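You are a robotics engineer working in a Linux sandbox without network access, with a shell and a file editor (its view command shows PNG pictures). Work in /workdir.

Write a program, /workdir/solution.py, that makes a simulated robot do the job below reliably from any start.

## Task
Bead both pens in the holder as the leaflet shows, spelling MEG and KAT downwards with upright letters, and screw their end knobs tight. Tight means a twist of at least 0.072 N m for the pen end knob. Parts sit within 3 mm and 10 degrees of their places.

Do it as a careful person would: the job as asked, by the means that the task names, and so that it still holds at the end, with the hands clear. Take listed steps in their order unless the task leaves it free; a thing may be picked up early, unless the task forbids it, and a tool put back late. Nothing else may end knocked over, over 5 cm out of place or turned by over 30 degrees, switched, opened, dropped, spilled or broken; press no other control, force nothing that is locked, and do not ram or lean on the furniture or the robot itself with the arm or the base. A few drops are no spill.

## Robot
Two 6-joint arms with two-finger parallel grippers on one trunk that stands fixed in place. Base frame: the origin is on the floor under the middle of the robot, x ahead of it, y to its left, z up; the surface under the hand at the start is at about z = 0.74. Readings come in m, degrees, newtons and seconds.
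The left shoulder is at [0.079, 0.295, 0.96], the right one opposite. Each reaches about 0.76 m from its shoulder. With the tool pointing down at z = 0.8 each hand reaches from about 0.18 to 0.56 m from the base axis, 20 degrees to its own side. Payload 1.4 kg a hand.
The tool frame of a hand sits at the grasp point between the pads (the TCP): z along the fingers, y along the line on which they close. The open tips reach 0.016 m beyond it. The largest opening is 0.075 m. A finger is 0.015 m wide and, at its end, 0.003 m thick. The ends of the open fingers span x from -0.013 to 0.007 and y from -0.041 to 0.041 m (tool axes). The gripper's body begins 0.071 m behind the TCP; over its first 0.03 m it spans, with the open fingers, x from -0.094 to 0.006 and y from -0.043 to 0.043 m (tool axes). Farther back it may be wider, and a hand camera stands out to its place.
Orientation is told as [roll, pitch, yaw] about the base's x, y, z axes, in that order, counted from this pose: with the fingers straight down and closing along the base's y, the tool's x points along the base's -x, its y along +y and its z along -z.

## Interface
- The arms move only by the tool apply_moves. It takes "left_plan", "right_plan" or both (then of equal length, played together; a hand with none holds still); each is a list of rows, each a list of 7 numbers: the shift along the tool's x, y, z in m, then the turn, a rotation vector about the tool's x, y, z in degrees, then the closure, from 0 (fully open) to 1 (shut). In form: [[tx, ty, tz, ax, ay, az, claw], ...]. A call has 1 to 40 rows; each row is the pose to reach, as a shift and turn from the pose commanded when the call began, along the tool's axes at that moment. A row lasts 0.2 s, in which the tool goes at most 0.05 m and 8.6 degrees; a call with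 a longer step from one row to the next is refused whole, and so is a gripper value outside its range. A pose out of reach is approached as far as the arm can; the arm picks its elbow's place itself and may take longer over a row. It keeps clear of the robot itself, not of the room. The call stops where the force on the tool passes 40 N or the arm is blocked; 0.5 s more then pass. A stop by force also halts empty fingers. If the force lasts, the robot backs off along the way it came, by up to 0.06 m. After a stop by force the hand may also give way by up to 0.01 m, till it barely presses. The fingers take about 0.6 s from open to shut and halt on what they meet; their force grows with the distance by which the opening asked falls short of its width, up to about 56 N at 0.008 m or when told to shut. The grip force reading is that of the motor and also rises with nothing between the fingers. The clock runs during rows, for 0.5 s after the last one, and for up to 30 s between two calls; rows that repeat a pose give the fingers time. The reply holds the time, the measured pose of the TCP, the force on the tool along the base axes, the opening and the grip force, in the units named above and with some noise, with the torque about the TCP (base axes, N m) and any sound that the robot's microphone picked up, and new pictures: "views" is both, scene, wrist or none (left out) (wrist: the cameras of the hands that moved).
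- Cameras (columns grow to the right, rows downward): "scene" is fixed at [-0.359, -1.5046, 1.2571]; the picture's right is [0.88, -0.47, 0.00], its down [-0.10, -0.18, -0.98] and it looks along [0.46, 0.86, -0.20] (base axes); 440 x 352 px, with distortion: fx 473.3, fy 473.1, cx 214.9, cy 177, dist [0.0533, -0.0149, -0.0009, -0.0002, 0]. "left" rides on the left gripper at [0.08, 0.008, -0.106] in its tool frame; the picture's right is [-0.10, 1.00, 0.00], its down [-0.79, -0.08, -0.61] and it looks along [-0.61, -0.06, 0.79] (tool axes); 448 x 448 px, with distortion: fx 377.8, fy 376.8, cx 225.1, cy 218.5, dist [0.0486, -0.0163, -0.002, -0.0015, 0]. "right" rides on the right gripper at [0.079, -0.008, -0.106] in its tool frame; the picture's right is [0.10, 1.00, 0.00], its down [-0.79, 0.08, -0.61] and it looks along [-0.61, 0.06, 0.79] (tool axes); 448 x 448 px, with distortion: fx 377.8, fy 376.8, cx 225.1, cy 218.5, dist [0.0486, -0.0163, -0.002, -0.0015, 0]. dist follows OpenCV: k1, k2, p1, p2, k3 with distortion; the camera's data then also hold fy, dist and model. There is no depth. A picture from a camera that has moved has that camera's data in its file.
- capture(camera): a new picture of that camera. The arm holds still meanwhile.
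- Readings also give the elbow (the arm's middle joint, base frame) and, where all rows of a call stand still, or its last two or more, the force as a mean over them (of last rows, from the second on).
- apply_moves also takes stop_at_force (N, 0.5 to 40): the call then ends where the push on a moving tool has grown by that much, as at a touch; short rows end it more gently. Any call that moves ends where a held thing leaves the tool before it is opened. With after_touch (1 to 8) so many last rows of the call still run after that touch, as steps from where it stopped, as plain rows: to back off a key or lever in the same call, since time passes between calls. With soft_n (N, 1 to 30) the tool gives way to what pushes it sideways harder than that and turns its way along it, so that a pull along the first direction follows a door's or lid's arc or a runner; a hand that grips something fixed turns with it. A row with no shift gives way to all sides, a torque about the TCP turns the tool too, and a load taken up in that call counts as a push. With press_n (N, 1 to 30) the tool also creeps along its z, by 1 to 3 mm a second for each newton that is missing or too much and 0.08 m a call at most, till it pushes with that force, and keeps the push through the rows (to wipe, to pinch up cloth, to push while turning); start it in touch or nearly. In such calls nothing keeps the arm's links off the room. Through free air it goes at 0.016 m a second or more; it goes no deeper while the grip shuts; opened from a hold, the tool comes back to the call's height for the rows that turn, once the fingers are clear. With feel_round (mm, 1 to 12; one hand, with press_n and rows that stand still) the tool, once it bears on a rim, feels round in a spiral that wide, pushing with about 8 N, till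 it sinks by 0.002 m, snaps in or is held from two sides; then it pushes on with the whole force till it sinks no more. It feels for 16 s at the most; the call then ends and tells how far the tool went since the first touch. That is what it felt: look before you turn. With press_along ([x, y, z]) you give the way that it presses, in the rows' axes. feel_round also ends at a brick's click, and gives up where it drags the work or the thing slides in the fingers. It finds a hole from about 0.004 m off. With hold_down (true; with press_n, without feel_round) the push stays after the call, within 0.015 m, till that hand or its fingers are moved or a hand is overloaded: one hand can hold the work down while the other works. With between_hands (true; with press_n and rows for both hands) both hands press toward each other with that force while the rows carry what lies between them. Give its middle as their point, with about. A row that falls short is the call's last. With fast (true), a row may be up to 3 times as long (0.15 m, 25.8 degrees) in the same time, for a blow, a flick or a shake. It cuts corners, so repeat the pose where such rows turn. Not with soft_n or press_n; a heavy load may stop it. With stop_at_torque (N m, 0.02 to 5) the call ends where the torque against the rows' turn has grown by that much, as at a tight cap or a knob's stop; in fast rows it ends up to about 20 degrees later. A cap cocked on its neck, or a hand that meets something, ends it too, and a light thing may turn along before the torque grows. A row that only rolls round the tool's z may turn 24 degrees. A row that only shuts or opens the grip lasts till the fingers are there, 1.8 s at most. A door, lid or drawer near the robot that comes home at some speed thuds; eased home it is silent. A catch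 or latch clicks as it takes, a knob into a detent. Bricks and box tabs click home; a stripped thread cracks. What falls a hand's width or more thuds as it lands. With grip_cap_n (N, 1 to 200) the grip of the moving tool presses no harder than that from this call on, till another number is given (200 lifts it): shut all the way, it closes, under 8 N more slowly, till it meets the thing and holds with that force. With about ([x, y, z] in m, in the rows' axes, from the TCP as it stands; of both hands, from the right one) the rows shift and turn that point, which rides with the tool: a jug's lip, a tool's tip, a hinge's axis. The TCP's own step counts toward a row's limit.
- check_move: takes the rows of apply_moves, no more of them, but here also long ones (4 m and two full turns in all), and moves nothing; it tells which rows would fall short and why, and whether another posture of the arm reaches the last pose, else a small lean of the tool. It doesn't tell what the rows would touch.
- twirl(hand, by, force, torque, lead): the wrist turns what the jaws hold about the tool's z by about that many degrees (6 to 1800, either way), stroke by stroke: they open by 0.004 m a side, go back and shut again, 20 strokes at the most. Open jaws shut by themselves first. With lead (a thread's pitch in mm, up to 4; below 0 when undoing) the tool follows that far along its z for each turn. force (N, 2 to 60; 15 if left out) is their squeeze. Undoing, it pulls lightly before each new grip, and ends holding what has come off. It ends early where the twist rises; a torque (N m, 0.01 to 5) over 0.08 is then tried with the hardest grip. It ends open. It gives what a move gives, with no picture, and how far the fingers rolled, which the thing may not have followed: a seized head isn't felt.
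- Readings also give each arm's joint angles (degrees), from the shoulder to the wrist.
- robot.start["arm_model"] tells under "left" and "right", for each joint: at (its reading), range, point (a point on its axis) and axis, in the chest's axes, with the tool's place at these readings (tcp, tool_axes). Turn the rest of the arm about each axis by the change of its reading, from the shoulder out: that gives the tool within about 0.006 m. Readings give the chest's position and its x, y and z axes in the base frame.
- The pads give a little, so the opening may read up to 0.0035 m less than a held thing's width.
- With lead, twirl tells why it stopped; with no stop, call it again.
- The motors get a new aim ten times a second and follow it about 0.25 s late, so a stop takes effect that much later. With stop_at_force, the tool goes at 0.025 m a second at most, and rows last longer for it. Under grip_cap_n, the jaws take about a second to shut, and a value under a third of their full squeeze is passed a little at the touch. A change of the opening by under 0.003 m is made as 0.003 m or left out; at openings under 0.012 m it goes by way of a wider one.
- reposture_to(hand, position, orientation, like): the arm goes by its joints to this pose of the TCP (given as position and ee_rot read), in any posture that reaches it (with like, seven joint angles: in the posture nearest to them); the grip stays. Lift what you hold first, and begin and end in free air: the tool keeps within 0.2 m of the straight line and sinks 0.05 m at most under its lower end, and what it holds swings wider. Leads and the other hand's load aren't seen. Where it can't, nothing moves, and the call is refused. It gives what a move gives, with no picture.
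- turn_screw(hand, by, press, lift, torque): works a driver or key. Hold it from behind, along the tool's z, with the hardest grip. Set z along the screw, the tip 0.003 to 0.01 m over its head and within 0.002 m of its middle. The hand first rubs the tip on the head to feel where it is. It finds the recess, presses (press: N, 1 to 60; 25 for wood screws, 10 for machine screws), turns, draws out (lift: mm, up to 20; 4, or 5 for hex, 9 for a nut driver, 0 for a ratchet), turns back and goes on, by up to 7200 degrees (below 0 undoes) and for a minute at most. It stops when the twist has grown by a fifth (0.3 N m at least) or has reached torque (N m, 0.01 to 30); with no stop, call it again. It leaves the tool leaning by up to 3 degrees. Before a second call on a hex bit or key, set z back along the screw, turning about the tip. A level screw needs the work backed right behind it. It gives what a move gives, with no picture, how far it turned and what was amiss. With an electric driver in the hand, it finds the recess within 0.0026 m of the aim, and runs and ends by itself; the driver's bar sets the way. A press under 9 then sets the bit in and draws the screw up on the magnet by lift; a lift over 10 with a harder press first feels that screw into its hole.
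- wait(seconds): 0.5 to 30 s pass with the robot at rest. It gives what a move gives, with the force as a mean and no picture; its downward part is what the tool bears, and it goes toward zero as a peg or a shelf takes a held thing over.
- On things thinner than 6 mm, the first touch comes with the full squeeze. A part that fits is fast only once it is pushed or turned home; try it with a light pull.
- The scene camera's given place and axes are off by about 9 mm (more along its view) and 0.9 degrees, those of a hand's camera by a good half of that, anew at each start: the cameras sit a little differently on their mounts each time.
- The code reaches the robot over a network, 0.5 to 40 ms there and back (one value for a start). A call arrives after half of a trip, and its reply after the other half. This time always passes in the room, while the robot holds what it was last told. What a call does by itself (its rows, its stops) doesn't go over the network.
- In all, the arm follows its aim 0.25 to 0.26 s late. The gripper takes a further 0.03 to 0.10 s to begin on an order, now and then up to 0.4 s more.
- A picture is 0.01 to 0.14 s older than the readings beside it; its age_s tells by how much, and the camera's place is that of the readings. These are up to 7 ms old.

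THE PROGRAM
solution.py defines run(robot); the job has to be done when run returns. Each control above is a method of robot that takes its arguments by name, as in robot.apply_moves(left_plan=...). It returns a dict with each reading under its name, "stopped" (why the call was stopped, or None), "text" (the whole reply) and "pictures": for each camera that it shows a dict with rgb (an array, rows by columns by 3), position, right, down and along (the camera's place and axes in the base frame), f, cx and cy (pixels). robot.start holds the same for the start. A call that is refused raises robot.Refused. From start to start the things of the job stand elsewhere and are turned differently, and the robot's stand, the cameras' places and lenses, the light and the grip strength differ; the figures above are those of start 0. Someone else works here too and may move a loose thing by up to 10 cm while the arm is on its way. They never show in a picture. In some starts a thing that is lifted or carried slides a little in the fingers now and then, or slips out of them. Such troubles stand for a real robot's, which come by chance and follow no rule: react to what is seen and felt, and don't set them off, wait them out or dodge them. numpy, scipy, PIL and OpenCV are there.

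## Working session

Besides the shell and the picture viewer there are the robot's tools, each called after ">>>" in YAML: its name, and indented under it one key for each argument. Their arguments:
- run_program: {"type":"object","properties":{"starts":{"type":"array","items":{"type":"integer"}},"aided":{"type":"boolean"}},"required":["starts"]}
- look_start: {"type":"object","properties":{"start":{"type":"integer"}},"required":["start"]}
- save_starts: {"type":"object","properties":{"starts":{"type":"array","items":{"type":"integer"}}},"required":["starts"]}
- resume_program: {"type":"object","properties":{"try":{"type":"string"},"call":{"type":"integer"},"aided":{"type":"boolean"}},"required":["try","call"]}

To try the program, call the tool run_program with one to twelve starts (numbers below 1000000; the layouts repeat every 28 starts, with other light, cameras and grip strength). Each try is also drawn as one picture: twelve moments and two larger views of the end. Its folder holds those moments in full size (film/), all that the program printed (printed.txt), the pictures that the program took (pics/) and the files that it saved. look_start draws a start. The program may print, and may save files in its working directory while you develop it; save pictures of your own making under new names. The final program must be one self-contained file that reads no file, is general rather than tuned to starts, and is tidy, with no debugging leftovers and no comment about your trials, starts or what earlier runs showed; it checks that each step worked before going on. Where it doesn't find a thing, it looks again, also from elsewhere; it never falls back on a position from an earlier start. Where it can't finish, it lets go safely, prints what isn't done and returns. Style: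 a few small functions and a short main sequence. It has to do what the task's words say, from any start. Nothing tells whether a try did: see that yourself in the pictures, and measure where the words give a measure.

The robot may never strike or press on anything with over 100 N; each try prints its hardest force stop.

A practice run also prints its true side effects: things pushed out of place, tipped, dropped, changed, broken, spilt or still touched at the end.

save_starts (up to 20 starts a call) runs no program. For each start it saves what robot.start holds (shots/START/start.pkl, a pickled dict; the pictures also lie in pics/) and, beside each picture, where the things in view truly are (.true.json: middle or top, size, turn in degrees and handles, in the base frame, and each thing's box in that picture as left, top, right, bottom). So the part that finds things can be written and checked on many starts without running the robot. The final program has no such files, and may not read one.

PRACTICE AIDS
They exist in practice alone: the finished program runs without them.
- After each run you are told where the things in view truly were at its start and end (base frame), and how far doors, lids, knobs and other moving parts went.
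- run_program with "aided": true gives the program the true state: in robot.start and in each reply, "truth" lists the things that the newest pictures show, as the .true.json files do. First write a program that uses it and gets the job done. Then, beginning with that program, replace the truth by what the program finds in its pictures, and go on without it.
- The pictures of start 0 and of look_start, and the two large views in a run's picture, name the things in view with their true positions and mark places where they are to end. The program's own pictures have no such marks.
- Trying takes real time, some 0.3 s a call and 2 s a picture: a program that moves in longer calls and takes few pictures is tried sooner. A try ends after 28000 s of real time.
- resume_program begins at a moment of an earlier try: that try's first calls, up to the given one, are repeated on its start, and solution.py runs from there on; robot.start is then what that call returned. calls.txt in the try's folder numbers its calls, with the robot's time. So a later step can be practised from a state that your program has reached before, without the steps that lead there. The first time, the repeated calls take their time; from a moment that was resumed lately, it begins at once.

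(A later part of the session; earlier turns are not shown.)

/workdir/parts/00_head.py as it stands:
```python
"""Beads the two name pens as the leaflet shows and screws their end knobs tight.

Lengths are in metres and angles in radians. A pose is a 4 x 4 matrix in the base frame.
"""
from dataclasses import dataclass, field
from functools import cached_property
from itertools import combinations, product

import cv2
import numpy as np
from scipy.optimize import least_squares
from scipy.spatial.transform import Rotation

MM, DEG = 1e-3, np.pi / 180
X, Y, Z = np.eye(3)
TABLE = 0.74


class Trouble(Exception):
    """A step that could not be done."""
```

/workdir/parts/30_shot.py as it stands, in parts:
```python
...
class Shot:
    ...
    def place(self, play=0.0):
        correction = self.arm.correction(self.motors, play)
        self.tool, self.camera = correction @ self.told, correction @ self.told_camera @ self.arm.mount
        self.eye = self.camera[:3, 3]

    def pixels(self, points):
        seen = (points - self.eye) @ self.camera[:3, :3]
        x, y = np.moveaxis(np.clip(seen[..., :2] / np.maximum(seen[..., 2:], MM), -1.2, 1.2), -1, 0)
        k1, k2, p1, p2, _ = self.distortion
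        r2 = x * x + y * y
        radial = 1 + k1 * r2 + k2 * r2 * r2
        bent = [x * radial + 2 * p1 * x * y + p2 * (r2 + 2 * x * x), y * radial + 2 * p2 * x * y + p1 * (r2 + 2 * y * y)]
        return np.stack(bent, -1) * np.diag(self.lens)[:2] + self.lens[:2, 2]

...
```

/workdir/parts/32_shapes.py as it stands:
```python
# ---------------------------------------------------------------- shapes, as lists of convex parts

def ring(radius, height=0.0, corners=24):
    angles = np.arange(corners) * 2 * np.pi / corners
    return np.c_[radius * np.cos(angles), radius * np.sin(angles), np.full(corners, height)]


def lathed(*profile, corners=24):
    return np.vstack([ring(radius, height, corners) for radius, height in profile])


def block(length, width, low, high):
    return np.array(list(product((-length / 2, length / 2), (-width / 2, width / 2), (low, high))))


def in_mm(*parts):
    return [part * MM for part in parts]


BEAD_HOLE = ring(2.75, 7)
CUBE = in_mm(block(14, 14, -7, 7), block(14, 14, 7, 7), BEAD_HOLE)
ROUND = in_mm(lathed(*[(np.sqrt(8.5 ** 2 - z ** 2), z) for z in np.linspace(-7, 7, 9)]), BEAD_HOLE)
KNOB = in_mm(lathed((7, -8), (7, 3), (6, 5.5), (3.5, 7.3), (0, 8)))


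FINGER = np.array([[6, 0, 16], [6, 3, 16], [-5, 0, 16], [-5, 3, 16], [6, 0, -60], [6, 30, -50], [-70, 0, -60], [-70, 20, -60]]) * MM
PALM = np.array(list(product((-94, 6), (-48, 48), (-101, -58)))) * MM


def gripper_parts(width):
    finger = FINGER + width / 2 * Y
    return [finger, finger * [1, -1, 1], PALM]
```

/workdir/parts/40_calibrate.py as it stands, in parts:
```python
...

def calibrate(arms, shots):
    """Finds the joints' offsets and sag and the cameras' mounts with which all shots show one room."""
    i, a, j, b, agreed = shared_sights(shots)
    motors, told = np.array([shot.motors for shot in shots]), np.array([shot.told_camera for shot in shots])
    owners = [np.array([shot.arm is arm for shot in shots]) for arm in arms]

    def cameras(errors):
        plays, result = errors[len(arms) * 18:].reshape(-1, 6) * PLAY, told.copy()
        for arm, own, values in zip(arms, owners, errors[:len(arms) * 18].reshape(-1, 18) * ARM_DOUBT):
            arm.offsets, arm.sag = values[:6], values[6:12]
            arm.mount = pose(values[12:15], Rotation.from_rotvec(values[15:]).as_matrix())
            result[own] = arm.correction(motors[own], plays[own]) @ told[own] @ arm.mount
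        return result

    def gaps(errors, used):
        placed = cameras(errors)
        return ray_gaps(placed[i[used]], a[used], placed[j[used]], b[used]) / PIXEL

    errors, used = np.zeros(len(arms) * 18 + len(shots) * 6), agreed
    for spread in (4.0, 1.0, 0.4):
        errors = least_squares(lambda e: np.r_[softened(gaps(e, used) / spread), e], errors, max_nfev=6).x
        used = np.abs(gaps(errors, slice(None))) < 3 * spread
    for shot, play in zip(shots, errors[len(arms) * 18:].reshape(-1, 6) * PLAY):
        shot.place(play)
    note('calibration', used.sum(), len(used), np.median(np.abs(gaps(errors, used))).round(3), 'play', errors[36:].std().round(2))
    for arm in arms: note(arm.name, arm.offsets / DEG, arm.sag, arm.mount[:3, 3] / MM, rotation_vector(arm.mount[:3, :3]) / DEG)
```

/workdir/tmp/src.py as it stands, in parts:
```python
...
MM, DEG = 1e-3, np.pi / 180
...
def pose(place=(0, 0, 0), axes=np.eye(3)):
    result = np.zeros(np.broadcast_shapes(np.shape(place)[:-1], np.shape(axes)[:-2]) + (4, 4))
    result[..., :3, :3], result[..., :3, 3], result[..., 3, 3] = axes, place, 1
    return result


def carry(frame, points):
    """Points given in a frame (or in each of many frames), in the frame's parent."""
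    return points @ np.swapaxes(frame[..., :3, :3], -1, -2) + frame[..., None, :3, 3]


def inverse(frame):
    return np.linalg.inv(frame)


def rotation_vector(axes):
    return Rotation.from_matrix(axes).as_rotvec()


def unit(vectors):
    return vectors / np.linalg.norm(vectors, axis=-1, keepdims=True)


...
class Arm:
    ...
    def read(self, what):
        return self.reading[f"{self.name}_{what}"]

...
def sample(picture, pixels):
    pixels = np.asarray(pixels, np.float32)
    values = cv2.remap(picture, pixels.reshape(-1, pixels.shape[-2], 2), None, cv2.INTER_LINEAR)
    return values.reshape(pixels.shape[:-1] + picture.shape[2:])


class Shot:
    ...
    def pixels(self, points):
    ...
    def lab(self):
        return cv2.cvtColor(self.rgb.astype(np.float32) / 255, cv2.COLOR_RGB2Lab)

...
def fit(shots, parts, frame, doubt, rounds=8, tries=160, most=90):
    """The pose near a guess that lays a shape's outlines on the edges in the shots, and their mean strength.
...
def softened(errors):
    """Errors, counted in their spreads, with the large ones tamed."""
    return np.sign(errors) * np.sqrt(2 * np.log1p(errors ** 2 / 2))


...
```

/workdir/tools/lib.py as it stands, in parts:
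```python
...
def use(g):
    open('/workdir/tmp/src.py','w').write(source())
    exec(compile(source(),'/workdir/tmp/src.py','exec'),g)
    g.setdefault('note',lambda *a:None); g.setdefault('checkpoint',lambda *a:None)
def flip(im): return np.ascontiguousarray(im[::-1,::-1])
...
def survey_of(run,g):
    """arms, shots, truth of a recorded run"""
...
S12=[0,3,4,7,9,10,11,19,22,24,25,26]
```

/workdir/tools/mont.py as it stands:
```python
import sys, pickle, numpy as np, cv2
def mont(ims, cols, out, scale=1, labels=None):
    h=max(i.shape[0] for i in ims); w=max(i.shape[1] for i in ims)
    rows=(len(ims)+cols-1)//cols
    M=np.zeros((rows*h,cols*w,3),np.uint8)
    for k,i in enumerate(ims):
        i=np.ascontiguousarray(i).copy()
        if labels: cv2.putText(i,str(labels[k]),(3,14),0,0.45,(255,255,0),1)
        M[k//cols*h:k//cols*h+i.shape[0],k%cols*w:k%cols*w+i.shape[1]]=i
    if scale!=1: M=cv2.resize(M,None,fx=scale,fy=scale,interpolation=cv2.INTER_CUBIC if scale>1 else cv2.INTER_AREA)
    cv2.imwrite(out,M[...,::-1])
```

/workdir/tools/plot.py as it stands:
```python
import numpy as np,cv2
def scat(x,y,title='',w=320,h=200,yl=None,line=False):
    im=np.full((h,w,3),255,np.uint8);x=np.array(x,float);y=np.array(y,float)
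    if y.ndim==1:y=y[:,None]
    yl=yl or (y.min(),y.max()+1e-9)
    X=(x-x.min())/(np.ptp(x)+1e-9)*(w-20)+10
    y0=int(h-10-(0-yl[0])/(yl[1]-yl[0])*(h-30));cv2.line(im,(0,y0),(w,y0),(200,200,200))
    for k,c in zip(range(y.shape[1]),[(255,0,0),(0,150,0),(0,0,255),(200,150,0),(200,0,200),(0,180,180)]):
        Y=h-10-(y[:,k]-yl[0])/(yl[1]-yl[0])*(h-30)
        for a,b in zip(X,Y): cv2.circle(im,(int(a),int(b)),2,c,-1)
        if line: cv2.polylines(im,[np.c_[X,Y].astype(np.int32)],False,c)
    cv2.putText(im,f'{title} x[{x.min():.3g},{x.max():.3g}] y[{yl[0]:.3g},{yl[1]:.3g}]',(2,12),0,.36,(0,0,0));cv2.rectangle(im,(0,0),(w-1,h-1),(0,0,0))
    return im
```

View /workdir/tmp/a.png

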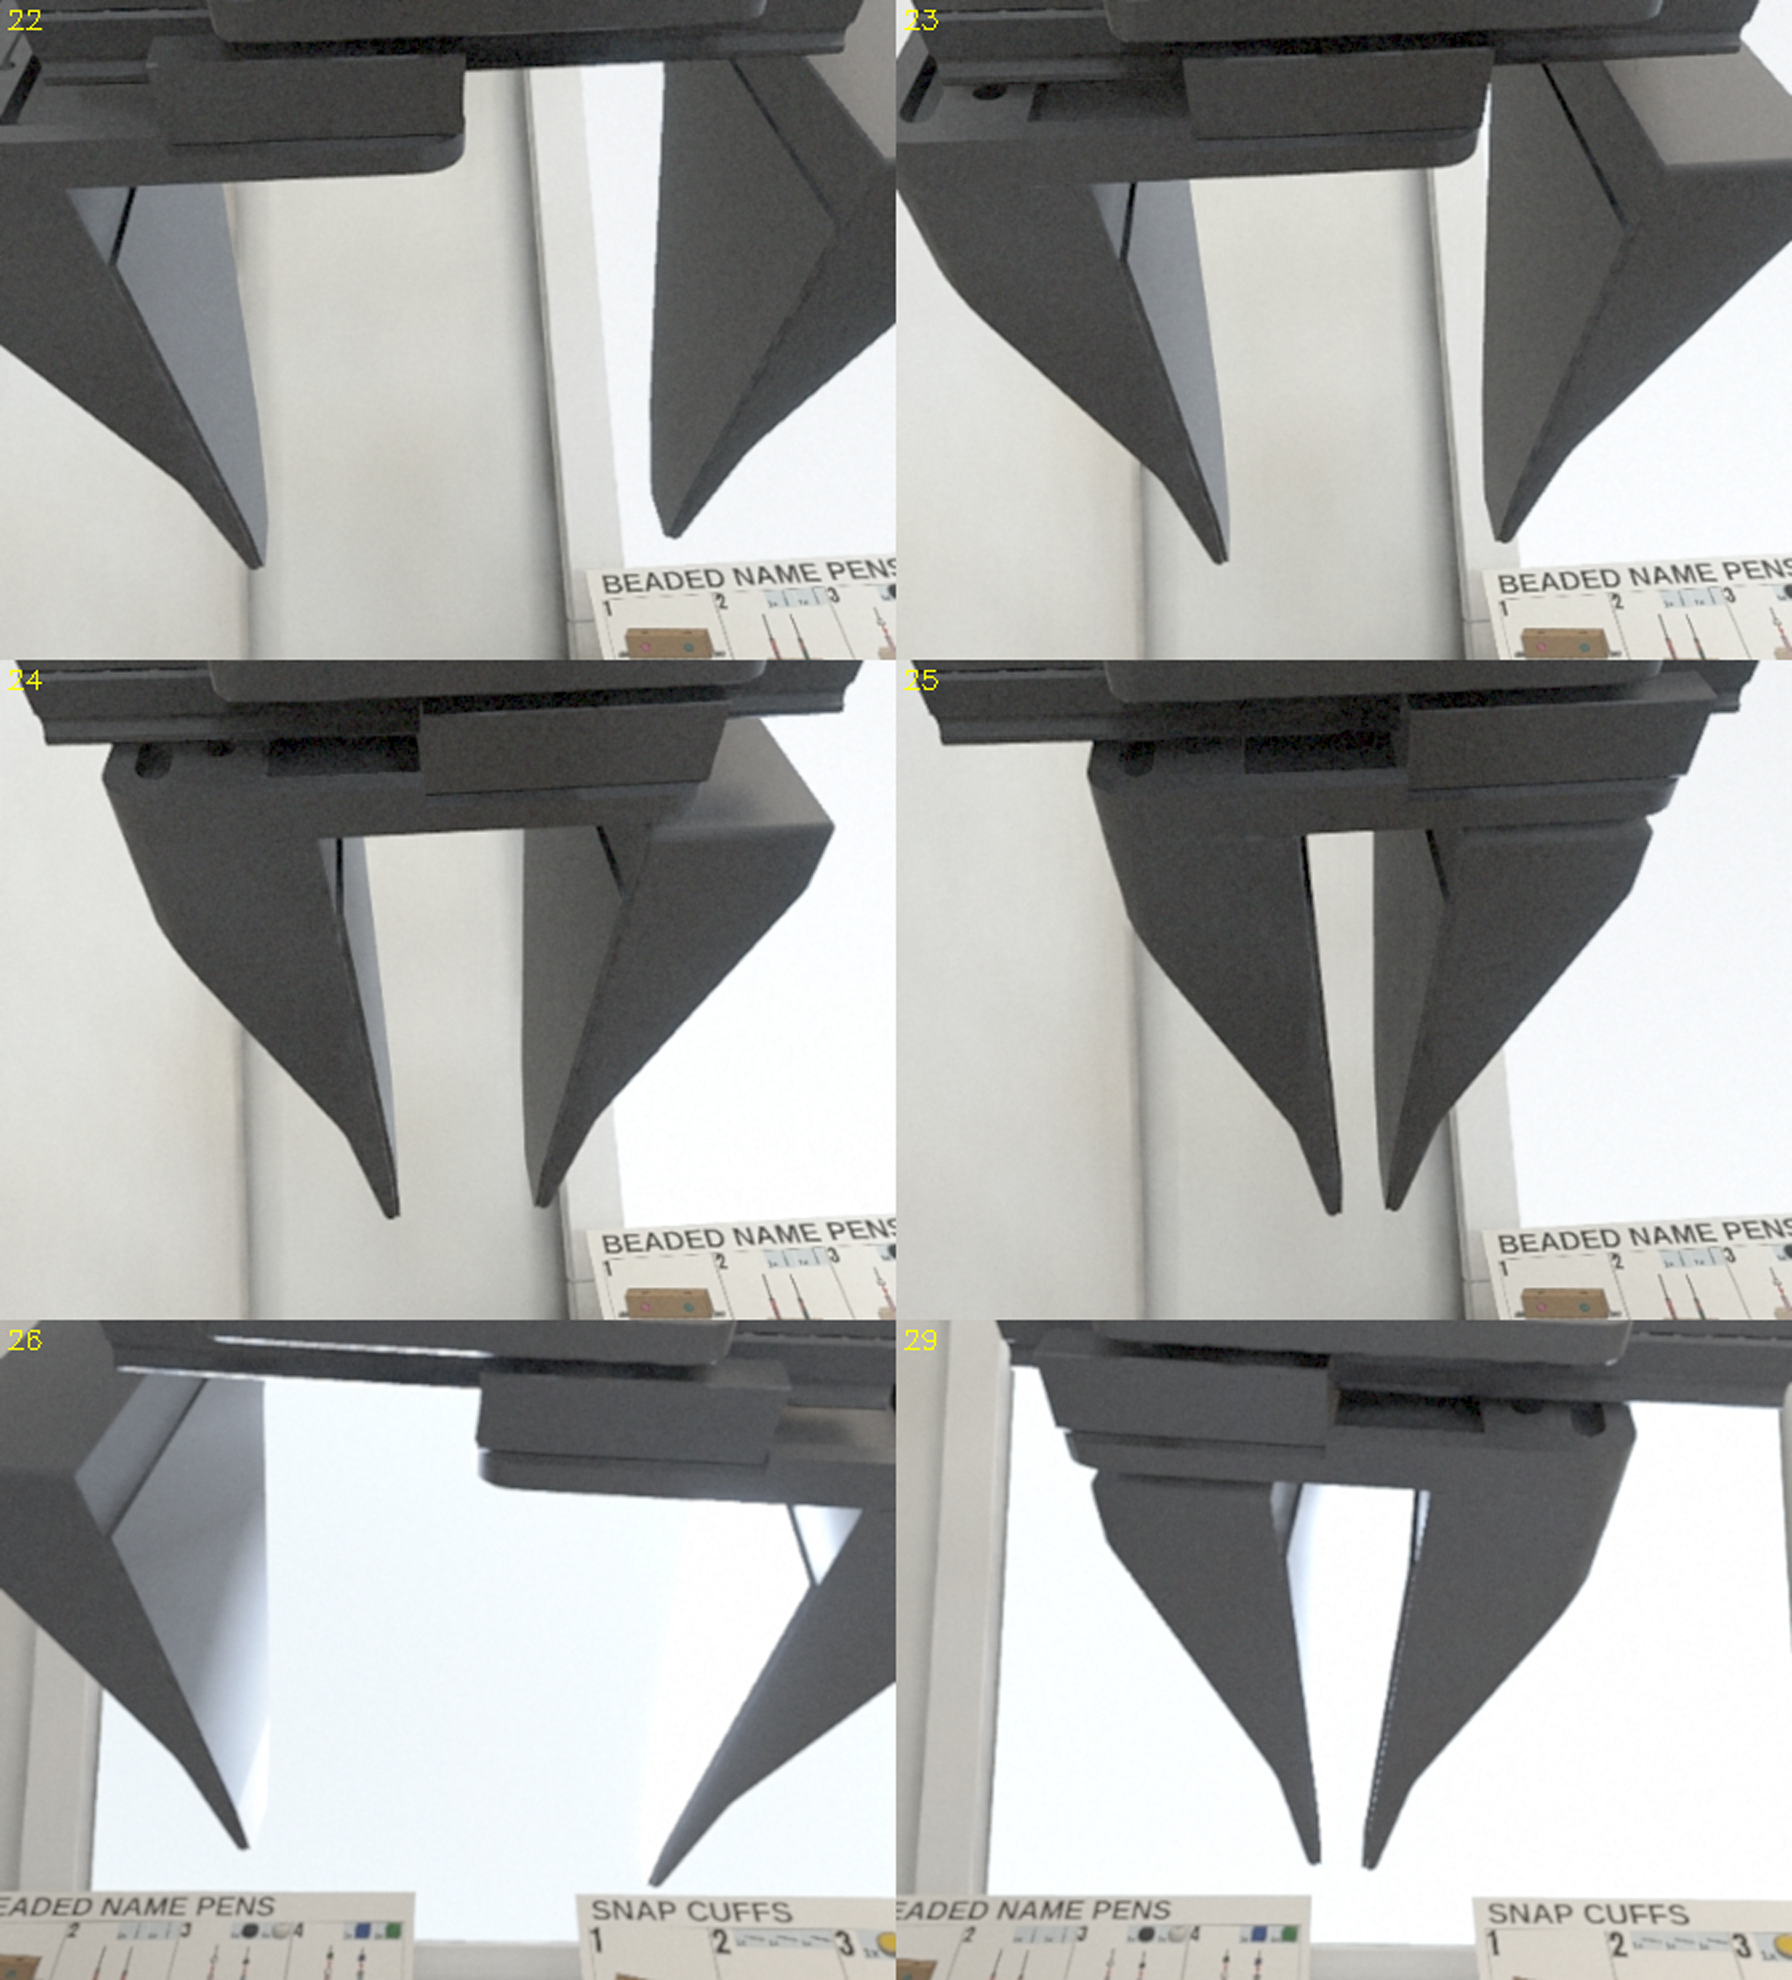

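```bash
cd /workdir && cat > tools/fingerfit.py <<'E'
from lib import *
use(globals())
arms,shots,_=survey_of('009_start1',globals())
shots=shots[22:30]
W=[75,50,25,7.7]*2
V0=np.array([[6.5,0,16],[6.5,1.6,16],[6.5,5.5,-3],[6.5,21,-42],[6.5,0,-42],[-4,0,16],[-13,0,4],[-60,0,-42],[6.5,0,-3]],float)
free=np.array([[0,0,0],[0,1,0],[1,1,1],[1,1,1],[1,0,0],[1,0,0],[1,0,1],[1,0,0],[1,0,0]],bool)
SEG=[(0,1),(1,2),(2,3),(0,8),(8,4),(5,6),(6,7)]
def model(x):
    V=V0.copy();V[free]+=x[12:];return V
def proj(x,k,sgn,seg,t):
    V=model(x);sh=shots[k];m=x[(k//4)*6:(k//4)*6+6]
    sh.camera=sh.told_camera@pose(m[:3]*MM,Rotation.from_rotvec(m[3:]*DEG).as_matrix());sh.eye=sh.camera[:3,3]
    P=(V[seg[0]]*(1-t[:,None])+V[seg[1]]*t[:,None]+[0,W[k]/2,0])*[1,sgn,1]*MM
    return sh.pixels(carry(sh.told,P))
x=np.zeros(12+free.sum())
prior=np.r_[[4,4,4,.4,.4,.4]*2,[5]*free.sum()]
def draw():
    ims=[]
    for k in [0,2,3,4,6,7]:
        im=cv2.resize((255*(shots[k].rgb/255.)**.55).astype(np.uint8),None,fx=2,fy=2,interpolation=cv2.INTER_CUBIC)
        for sgn in(1,-1):
            for seg in SEG:
                p=proj(x,k,sgn,seg,np.linspace(0,1,12))*2+.5
                for q in p: cv2.circle(im,tuple(np.round(q*16).astype(int)),20,(255,0,0),-1,cv2.LINE_AA,4)
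        ims.append(flip(im)[100:620])
    mont(ims,2,'tmp/a.png')
# start from hand-picked tips
for k,tips in [(0,[(260,568),(672,538)]),(4,[(246,1848-1320),(653,1885-1320)])]:
    def f(m):
        y=x.copy();y[(k//4)*6:(k//4)*6+3]=m
        return np.r_[proj(y,k,1,(0,1),np.zeros(1))[0]-(447-np.array(tips[0])/2),proj(y,k,-1,(0,1),np.zeros(1))[0]-(447-np.array(tips[1])/2)]
    r=least_squares(f,np.zeros(3));print(r.x,r.fun);x[(k//4)*6:(k//4)*6+3]=r.x
for rng in [8,8,6,5,4,3,2,2,1.5]:
    obs=[]
    for k in range(8):
        for sgn in (1,-1):
            for seg in SEG:
                n={(0,1):1,(5,6):5,(1,2):8,(0,8):8}.get(seg,16);t=(np.arange(n)+1)/(n+1)
                p=proj(x,k,sgn,seg,t);d=unit(proj(x,k,sgn,seg,t+.01)-p);nr=d@[[0,-1],[1,0]]
                o=np.arange(-rng,rng+.01,.1)
                g=cv2.GaussianBlur(shots[k].lab[...,0],(0,0),.7)
                pr=sample(g,p[None]+(o[:,None,None]+.5)*nr)-sample(g,p[None]+(o[:,None,None]-.5)*nr)
                pr=np.abs(pr);b=pr.argmax(0);ok=(pr.max(0)>6)&(b>0)&(b<len(o)-1)&(p>4).all(1)&(p<443).all(1)
                if ok.any(): obs.append((k,sgn,seg,t[ok],(p+o[b][:,None]*nr)[ok],nr[ok]))
    def f(x): return np.concatenate([softened(((proj(x,k,s,seg,t)-q)*nr).sum(1)/(rng/5)) for k,s,seg,t,q,nr in obs]+[x/prior])
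    r=least_squares(f,x,max_nfev=4);x=r.x;print(rng,np.median(np.abs(r.fun))*rng/5)
print(x[:12]);print(model(x));draw()
E
python3 tools/fingerfit.py
```

```text
[2.8673 0.637  3.5267] [-0.1155 -1.2839  0.1077  1.3249]
[ 1.5964 -0.6743  2.9767] [ 0.0589 -0.738  -0.0624  0.7125]
8 0.561023863257958
8 0.4981436432676646
6 0.4220129715289673
5 0.38441238030425806
4 0.3651190232154667
3 0.33980120646623335
2 0.27987617411329985
2 0.2868696793035976
1.5 0.2556342537721906
[ 1.5027  2.2847 -0.9608  0.3849  0.4696 -0.7652  2.4006 -0.7607 -1.2592 -0.1495 -0.3246 -0.4626]
[[  6.5      0.      16.    ]
 [  6.5      2.658   16.    ]
 [  6.7926   7.2853 -11.4396]
 [  6.7036  20.7189 -43.3278]
 [ 11.7685   0.     -42.    ]
 [ -3.5499   0.      16.    ]
 [-14.7691   0.       4.3563]
 [-46.0293   0.     -42.    ]
 [  7.353    0.      -3.    ]]
```

View /workdir/tmp/a.png

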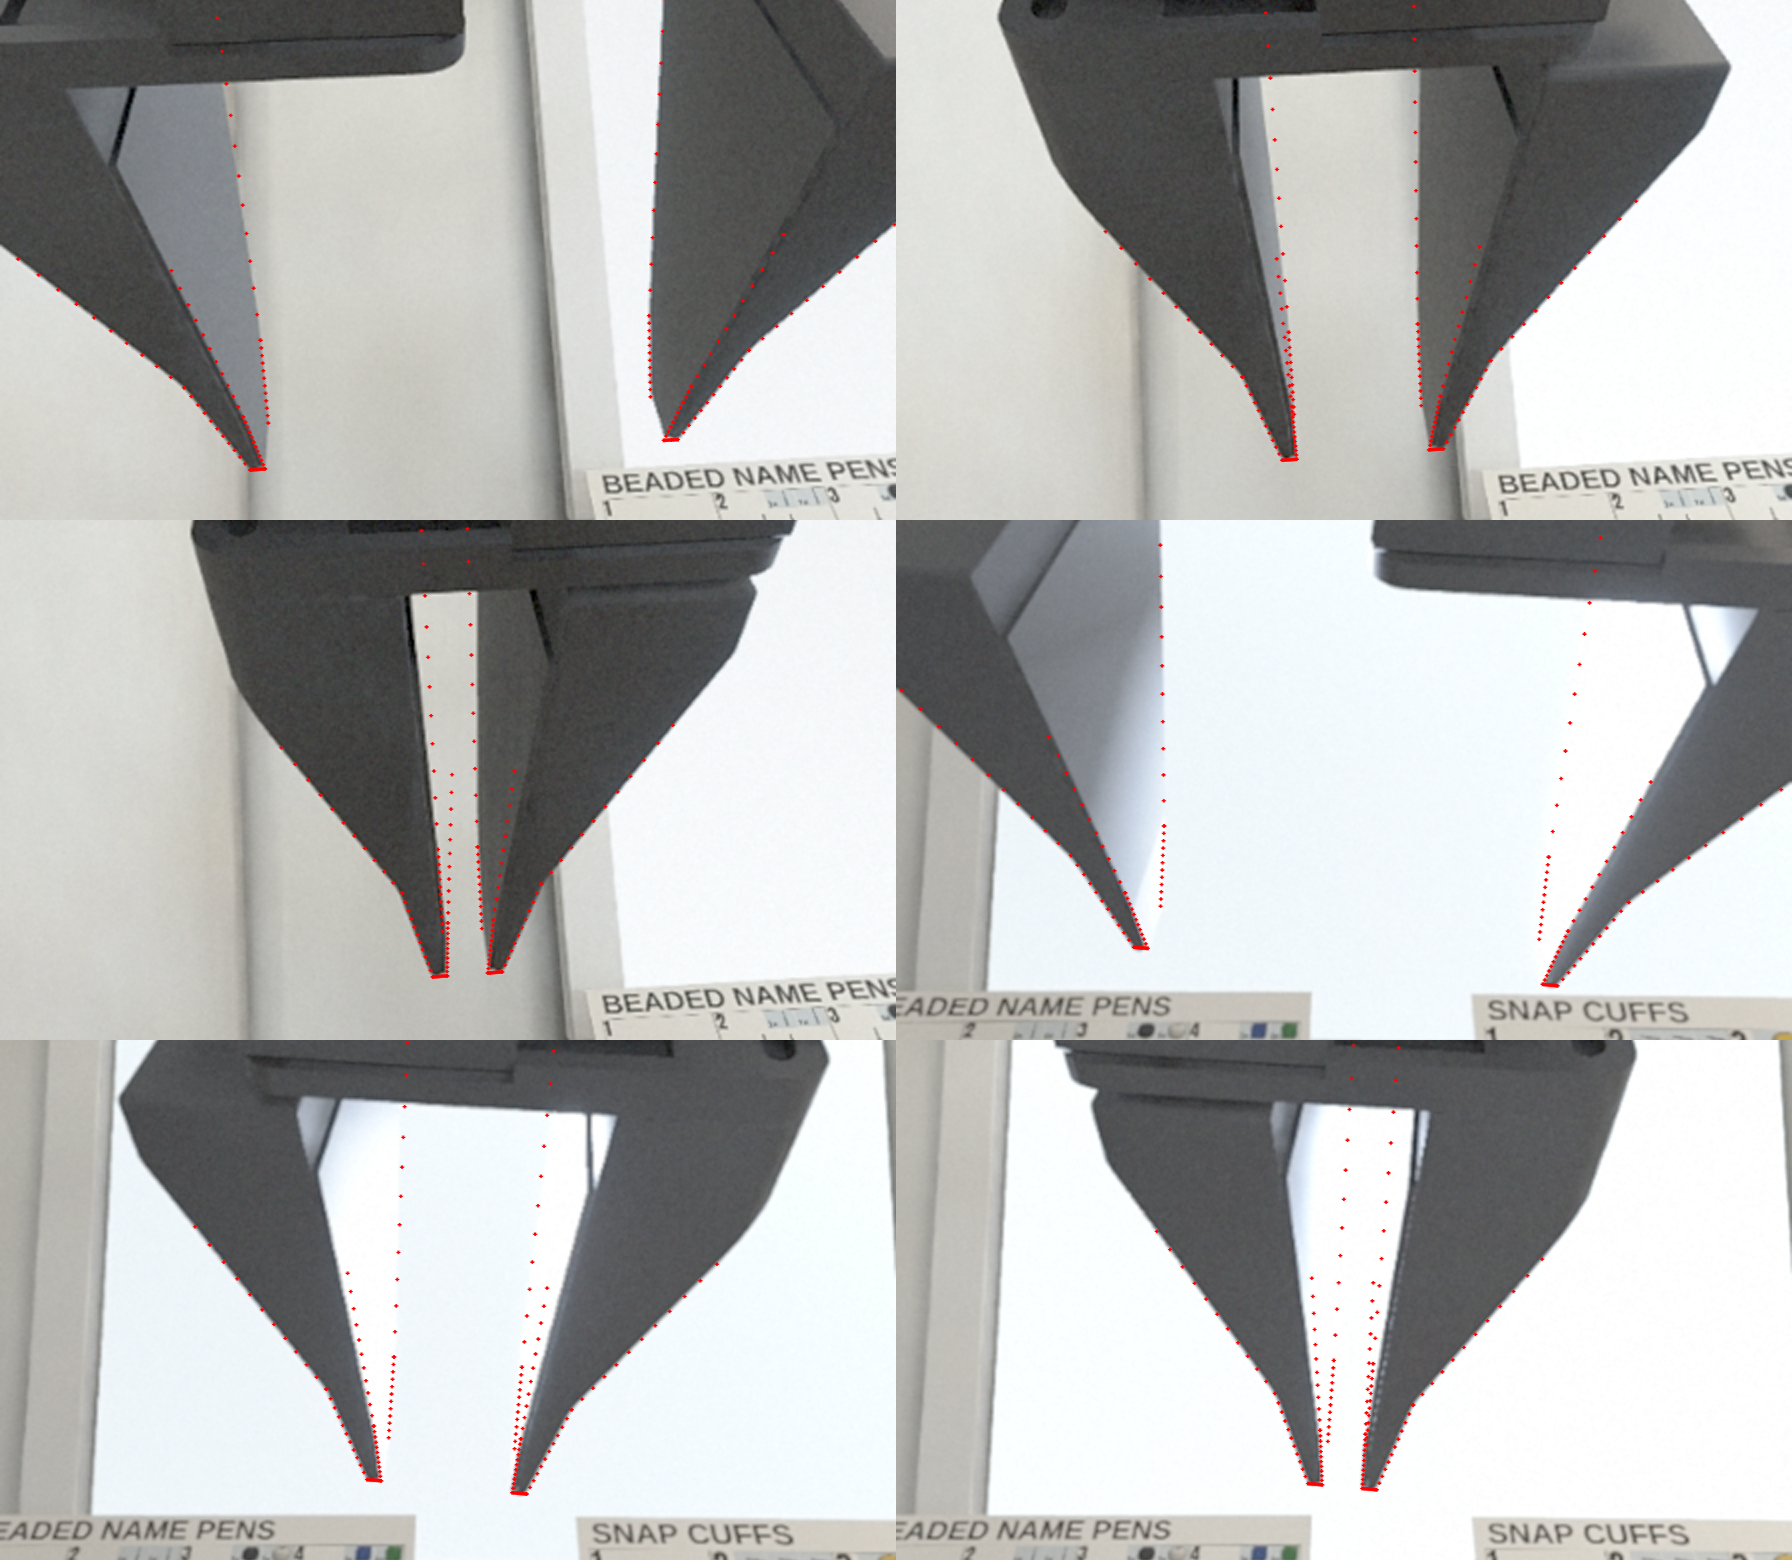

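```bash
cd /workdir && python3 - <<'E'
s=open('tools/fingerfit.py').read()
s=s.replace("V0=np.array([[6.5,0,16],[6.5,1.6,16],[6.5,5.5,-3],[6.5,21,-42],[6.5,0,-42],[-4,0,16],[-13,0,4],[-60,0,-42],[6.5,0,-3]],float)",
"V0=np.array([[6.5,0,16],[6.5,2.4,16],[6.5,7,-11],[6.5,23,-48],[6.5,2.2,-50],[-4,0,16],[-14,0.4,4],[-46,1.5,-42],[6.5,1,-11]],float)")
s=s.replace("free=np.array([[0,0,0],[0,1,0],[1,1,1],[1,1,1],[1,0,0],[1,0,0],[1,0,1],[1,0,0],[1,0,0]],bool)","free=np.array([[0,1,0],[0,1,0],[1,1,1],[1,1,0],[1,1,0],[1,0,0],[1,1,1],[1,1,0],[1,1,0]],bool)")
s=s.replace("[8,8,6,5,4,3,2,2,1.5]","[6,6,5,4,3,3,2,2,2,1.5,1.5,1.2,1.2]").replace("for k in [0,2,3,4,6,7]","for k in [0,3,6,7]")
open('tools/fingerfit.py','w').write(s)
E
python3 tools/fingerfit.py
```

```text
[2.8673 0.637  3.5267] [-0.1155 -1.2839  0.1077  1.3249]
[ 1.5964 -0.6743  2.9767] [ 0.0589 -0.738  -0.0624  0.7125]
6 0.2937859120176426
6 0.28557690300886074
5 0.27477599929149915
4 0.28860482069002885
3 0.2511584758709088
3 0.25698101174003596
2 0.23607593491752174
2 0.23027654001433503
2 0.22550945611385625
1.5 0.21471578468801136
1.5 0.2142055389975673
1.2 0.20771799925024026
1.2 0.21166982435100928
[ 1.4843  2.0845 -1.6633  0.1056  0.4916 -0.763   2.2196 -0.6078 -1.4299 -0.1408 -0.2687 -0.5594]
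[[  6.5     -0.3204  16.    ]
 [  6.5      2.5453  16.    ]
 [  6.6646   7.3972 -11.8142]
 [  6.6944  22.603  -48.    ]
 [  6.8257   3.1457 -50.    ]
 [ -2.9369   0.      16.    ]
 [-15.365    0.0295   3.3249]
 [-57.0713   2.8479 -42.    ]
 [  6.8431   0.753  -11.    ]]
```

View /workdir/tmp/a.png

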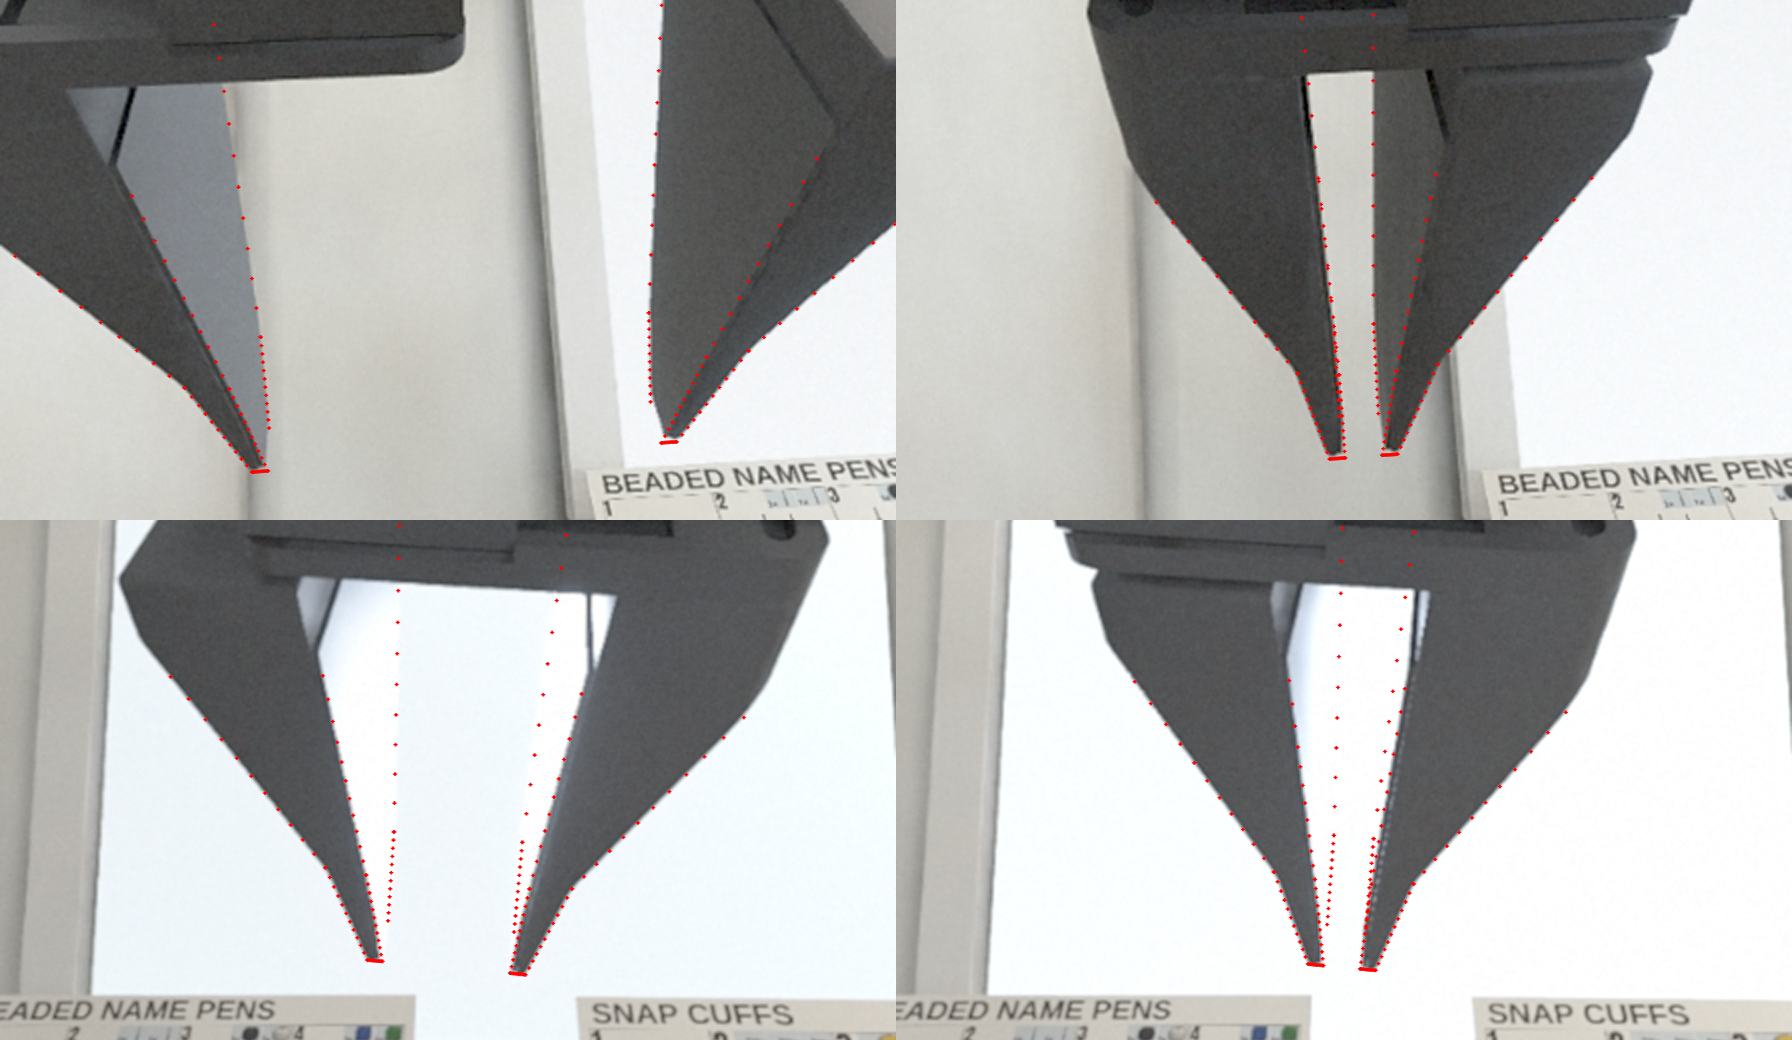

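```bash
cd /workdir && python3 - <<'E'
s=open('parts/32_shapes.py').read()
s=s[:s.index('FINGER = ')]+'''FINGER_TIP = np.array([[6.6, -0.3, 15.5], [6.6, 2.5, 15.5], [6.7, 7.4, -11.8], [6.8, 0.8, -11.8]]) * MM
FINGER_SHANK = np.array([[6.7, 7.4, -11.8], [6.8, 0.8, -11.8], [6.7, 22.6, -48], [6.8, 3.0, -48]]) * MM
FINGER_PAD = np.array([[6.6, -0.3, 15.5], [-3, 0, 16], [-15.4, 0, 3.3], [-70, 3.5, -58], [6.8, 3.5, -60]]) * MM
FINGER_ROOT = np.array([[6.7, 22.6, -48], [6.8, 3.0, -48], [6.7, 28, -60], [6.7, 30, -75], [6.8, 3.5, -75]]) * MM
PALM = np.array(list(product((-60, 7), (-48, 48), (-100, -68)))) * MM


def both_fingers(parts, width):
    return [(part + width / 2 * Y) * [1, side, 1] for part in parts for side in (1, -1)]


def gripper_parts(width):
    return both_fingers([FINGER_TIP, FINGER_SHANK, FINGER_PAD, FINGER_ROOT], width) + [PALM]


'''
open('parts/32_shapes.py','w').write(s)
s=open('parts/30_shot.py').read()
s=s.replace('''    def pixels(self''','''    def from_hand(self):
        """The same shot with the tool's frame in place of the base frame."""
        view = copy(self)
        view.tool, view.camera = np.eye(4), inverse(self.tool) @ self.camera
        view.eye = view.camera[:3, 3]
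        return view

    def pixels(self''')
open('parts/30_shot.py','w').write(s)
s=open('parts/00_head.py').read()
s=s.replace('from dataclasses','from copy import copy\nfrom dataclasses')
open('parts/00_head.py','w').write(s)
s=open('parts/40_calibrate.py').read()
s=s.replace('''def calibrate(arms''','''def find_mount(shots):
    """How a hand's camera truly sits, from the outline of the fingers in its shots."""
    view = shots[0].from_hand()
    view.slopes, view.clear = np.median([shot.slopes for shot in shots], axis=0), np.ones_like(view.clear)
    fingers = both_fingers([FINGER_TIP, FINGER_SHANK], np.mean([shot.width for shot in shots]))
    seen, _ = fit([view], fingers, np.eye(4), [4 * MM] * 3 + [0.5 * DEG] * 3, rounds=10, tries=2000, most=40)
    seen, strength = fit([view], fingers, seen, [0.7 * MM] * 3 + [0.4 * DEG] * 3, rounds=14, tries=400, most=200)
    note('finger strength', round(strength, 2))
    return shots[0].arm.mount @ inverse(view.camera) @ inverse(seen) @ view.camera


def calibrate(arms''')
open('parts/40_calibrate.py','w').write(s)
E
cat >> tools/lib.py <<'E'
def drawparts(im,sh,parts,frame,g,col=(255,0,0),sc=1):
    for part in parts:
        hull=cv2.convexHull(((sh.pixels(g['carry'](frame,part))+.5)*sc-.5).astype(np.float32))
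        cv2.polylines(im,[np.round(hull*16).astype(np.int32)],True,col,1,cv2.LINE_AA,4)
E
cat > tools/t11.py <<'E'
from lib import *
import time
note=print
use(globals())
ims=[];M=[]
for s in S12:
    arms,shots,truth=survey_of(f'010_start{s}',globals())
    for a in arms:
        own=[x for x in shots if x.arm is a];t=time.time()
        a.mount=find_mount(own);M.append(np.r_[a.mount[:3,3]/MM,rotation_vector(a.mount[:3,:3])/DEG]);print(s,a.name,M[-1].round(2),round(time.time()-t,1))
        sh=own[4];sh.place();im=(255*(sh.rgb/255.)**.7).astype(np.uint8);drawparts(im,sh,gripper_parts(sh.width),sh.tool,globals());ims.append(flip(im)[:310,60:380])
print(np.mean(M,0),np.std(M,0))
mont(ims,6,'tmp/a.png')
E
python3 tools/t11.py | paste - -
```

```text
finger strength 1.08	0 left [ 3.36 -2.74  0.24  0.44 -1.05  0.64] 0.7
finger strength 1.13	0 right [-6.28 -0.05 -3.44  0.51  2.47 -1.86] 0.6
finger strength 0.88	3 left [-6.68 -1.33  3.34  0.    0.16 -0.03] 0.6
finger strength 1.03	3 right [-4.68  0.88 -5.83  0.31  0.31  0.44] 0.6
finger strength 0.87	4 left [ 4.2  -0.73 -0.87  0.51 -0.08  0.27] 0.6
finger strength 1.07	4 right [-2.83 -2.93  7.82  0.1   0.29  0.49] 0.6
finger strength 1.12	7 left [ 4.45 -2.15 -2.2   0.5  -0.09 -0.21] 0.6
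finger strength 1.08	7 right [4.23 2.06 3.77 0.41 0.34 0.87] 0.6
finger strength 1.17	9 left [ 5.73  2.75 -2.67  0.64 -1.83  0.78] 0.6
finger strength 1.24	9 right [-8.77  2.74  2.82  0.33  0.3  -0.63] 0.6
finger strength 0.98	10 left [ 1.51  0.82  4.51  0.38 -0.07  0.15] 0.6
finger strength 0.96	10 right [-2.27 -4.23  2.12 -0.01  2.09 -1.23] 0.6
finger strength 0.94	11 left [ 3.43 -0.89  2.28  0.18 -0.76  0.95] 0.6
finger strength 0.98	11 right [-3.65 -3.21 -0.71  0.14  0.39 -0.03] 0.6
finger strength 0.87	19 left [ 3.81  4.41  6.78  0.32 -1.88  0.95] 0.5
finger strength 0.87	19 right [ 2.35 -3.35  7.62  0.15  0.16 -0.35] 0.6
finger strength 0.91	22 left [-2.74 -3.8   4.53 -0.06 -0.46  0.82] 0.5
finger strength 1.0	22 right [-5.81 -3.92  0.91  0.14  0.33  0.25] 0.5
finger strength 1.01	24 left [ 6.48 -8.18  4.4   0.61  0.13  0.13] 0.5
finger strength 0.84	24 right [-0.99 -4.47 -2.41  0.23  0.39  0.29] 0.5
finger strength 1.05	25 left [ 1.03 -4.38 -5.06  0.27 -0.01  0.17] 0.5
finger strength 1.04	25 right [ 2.62  3.16 -0.19 -0.12 -0.16 -0.17] 0.5
finger strength 1.18	26 left [ 0.39 -4.18 -0.53  0.44 -0.86  0.74] 0.5
finger strength 1.22	26 right [-2.38 -1.07 -4.77  0.05  0.33 -0.03] 0.5
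[-0.1447 -1.4497  0.9352  0.2694  0.0188  0.1426] [4.2836 3.0112 3.8831 0.2107 0.9349 0.6647]	
```

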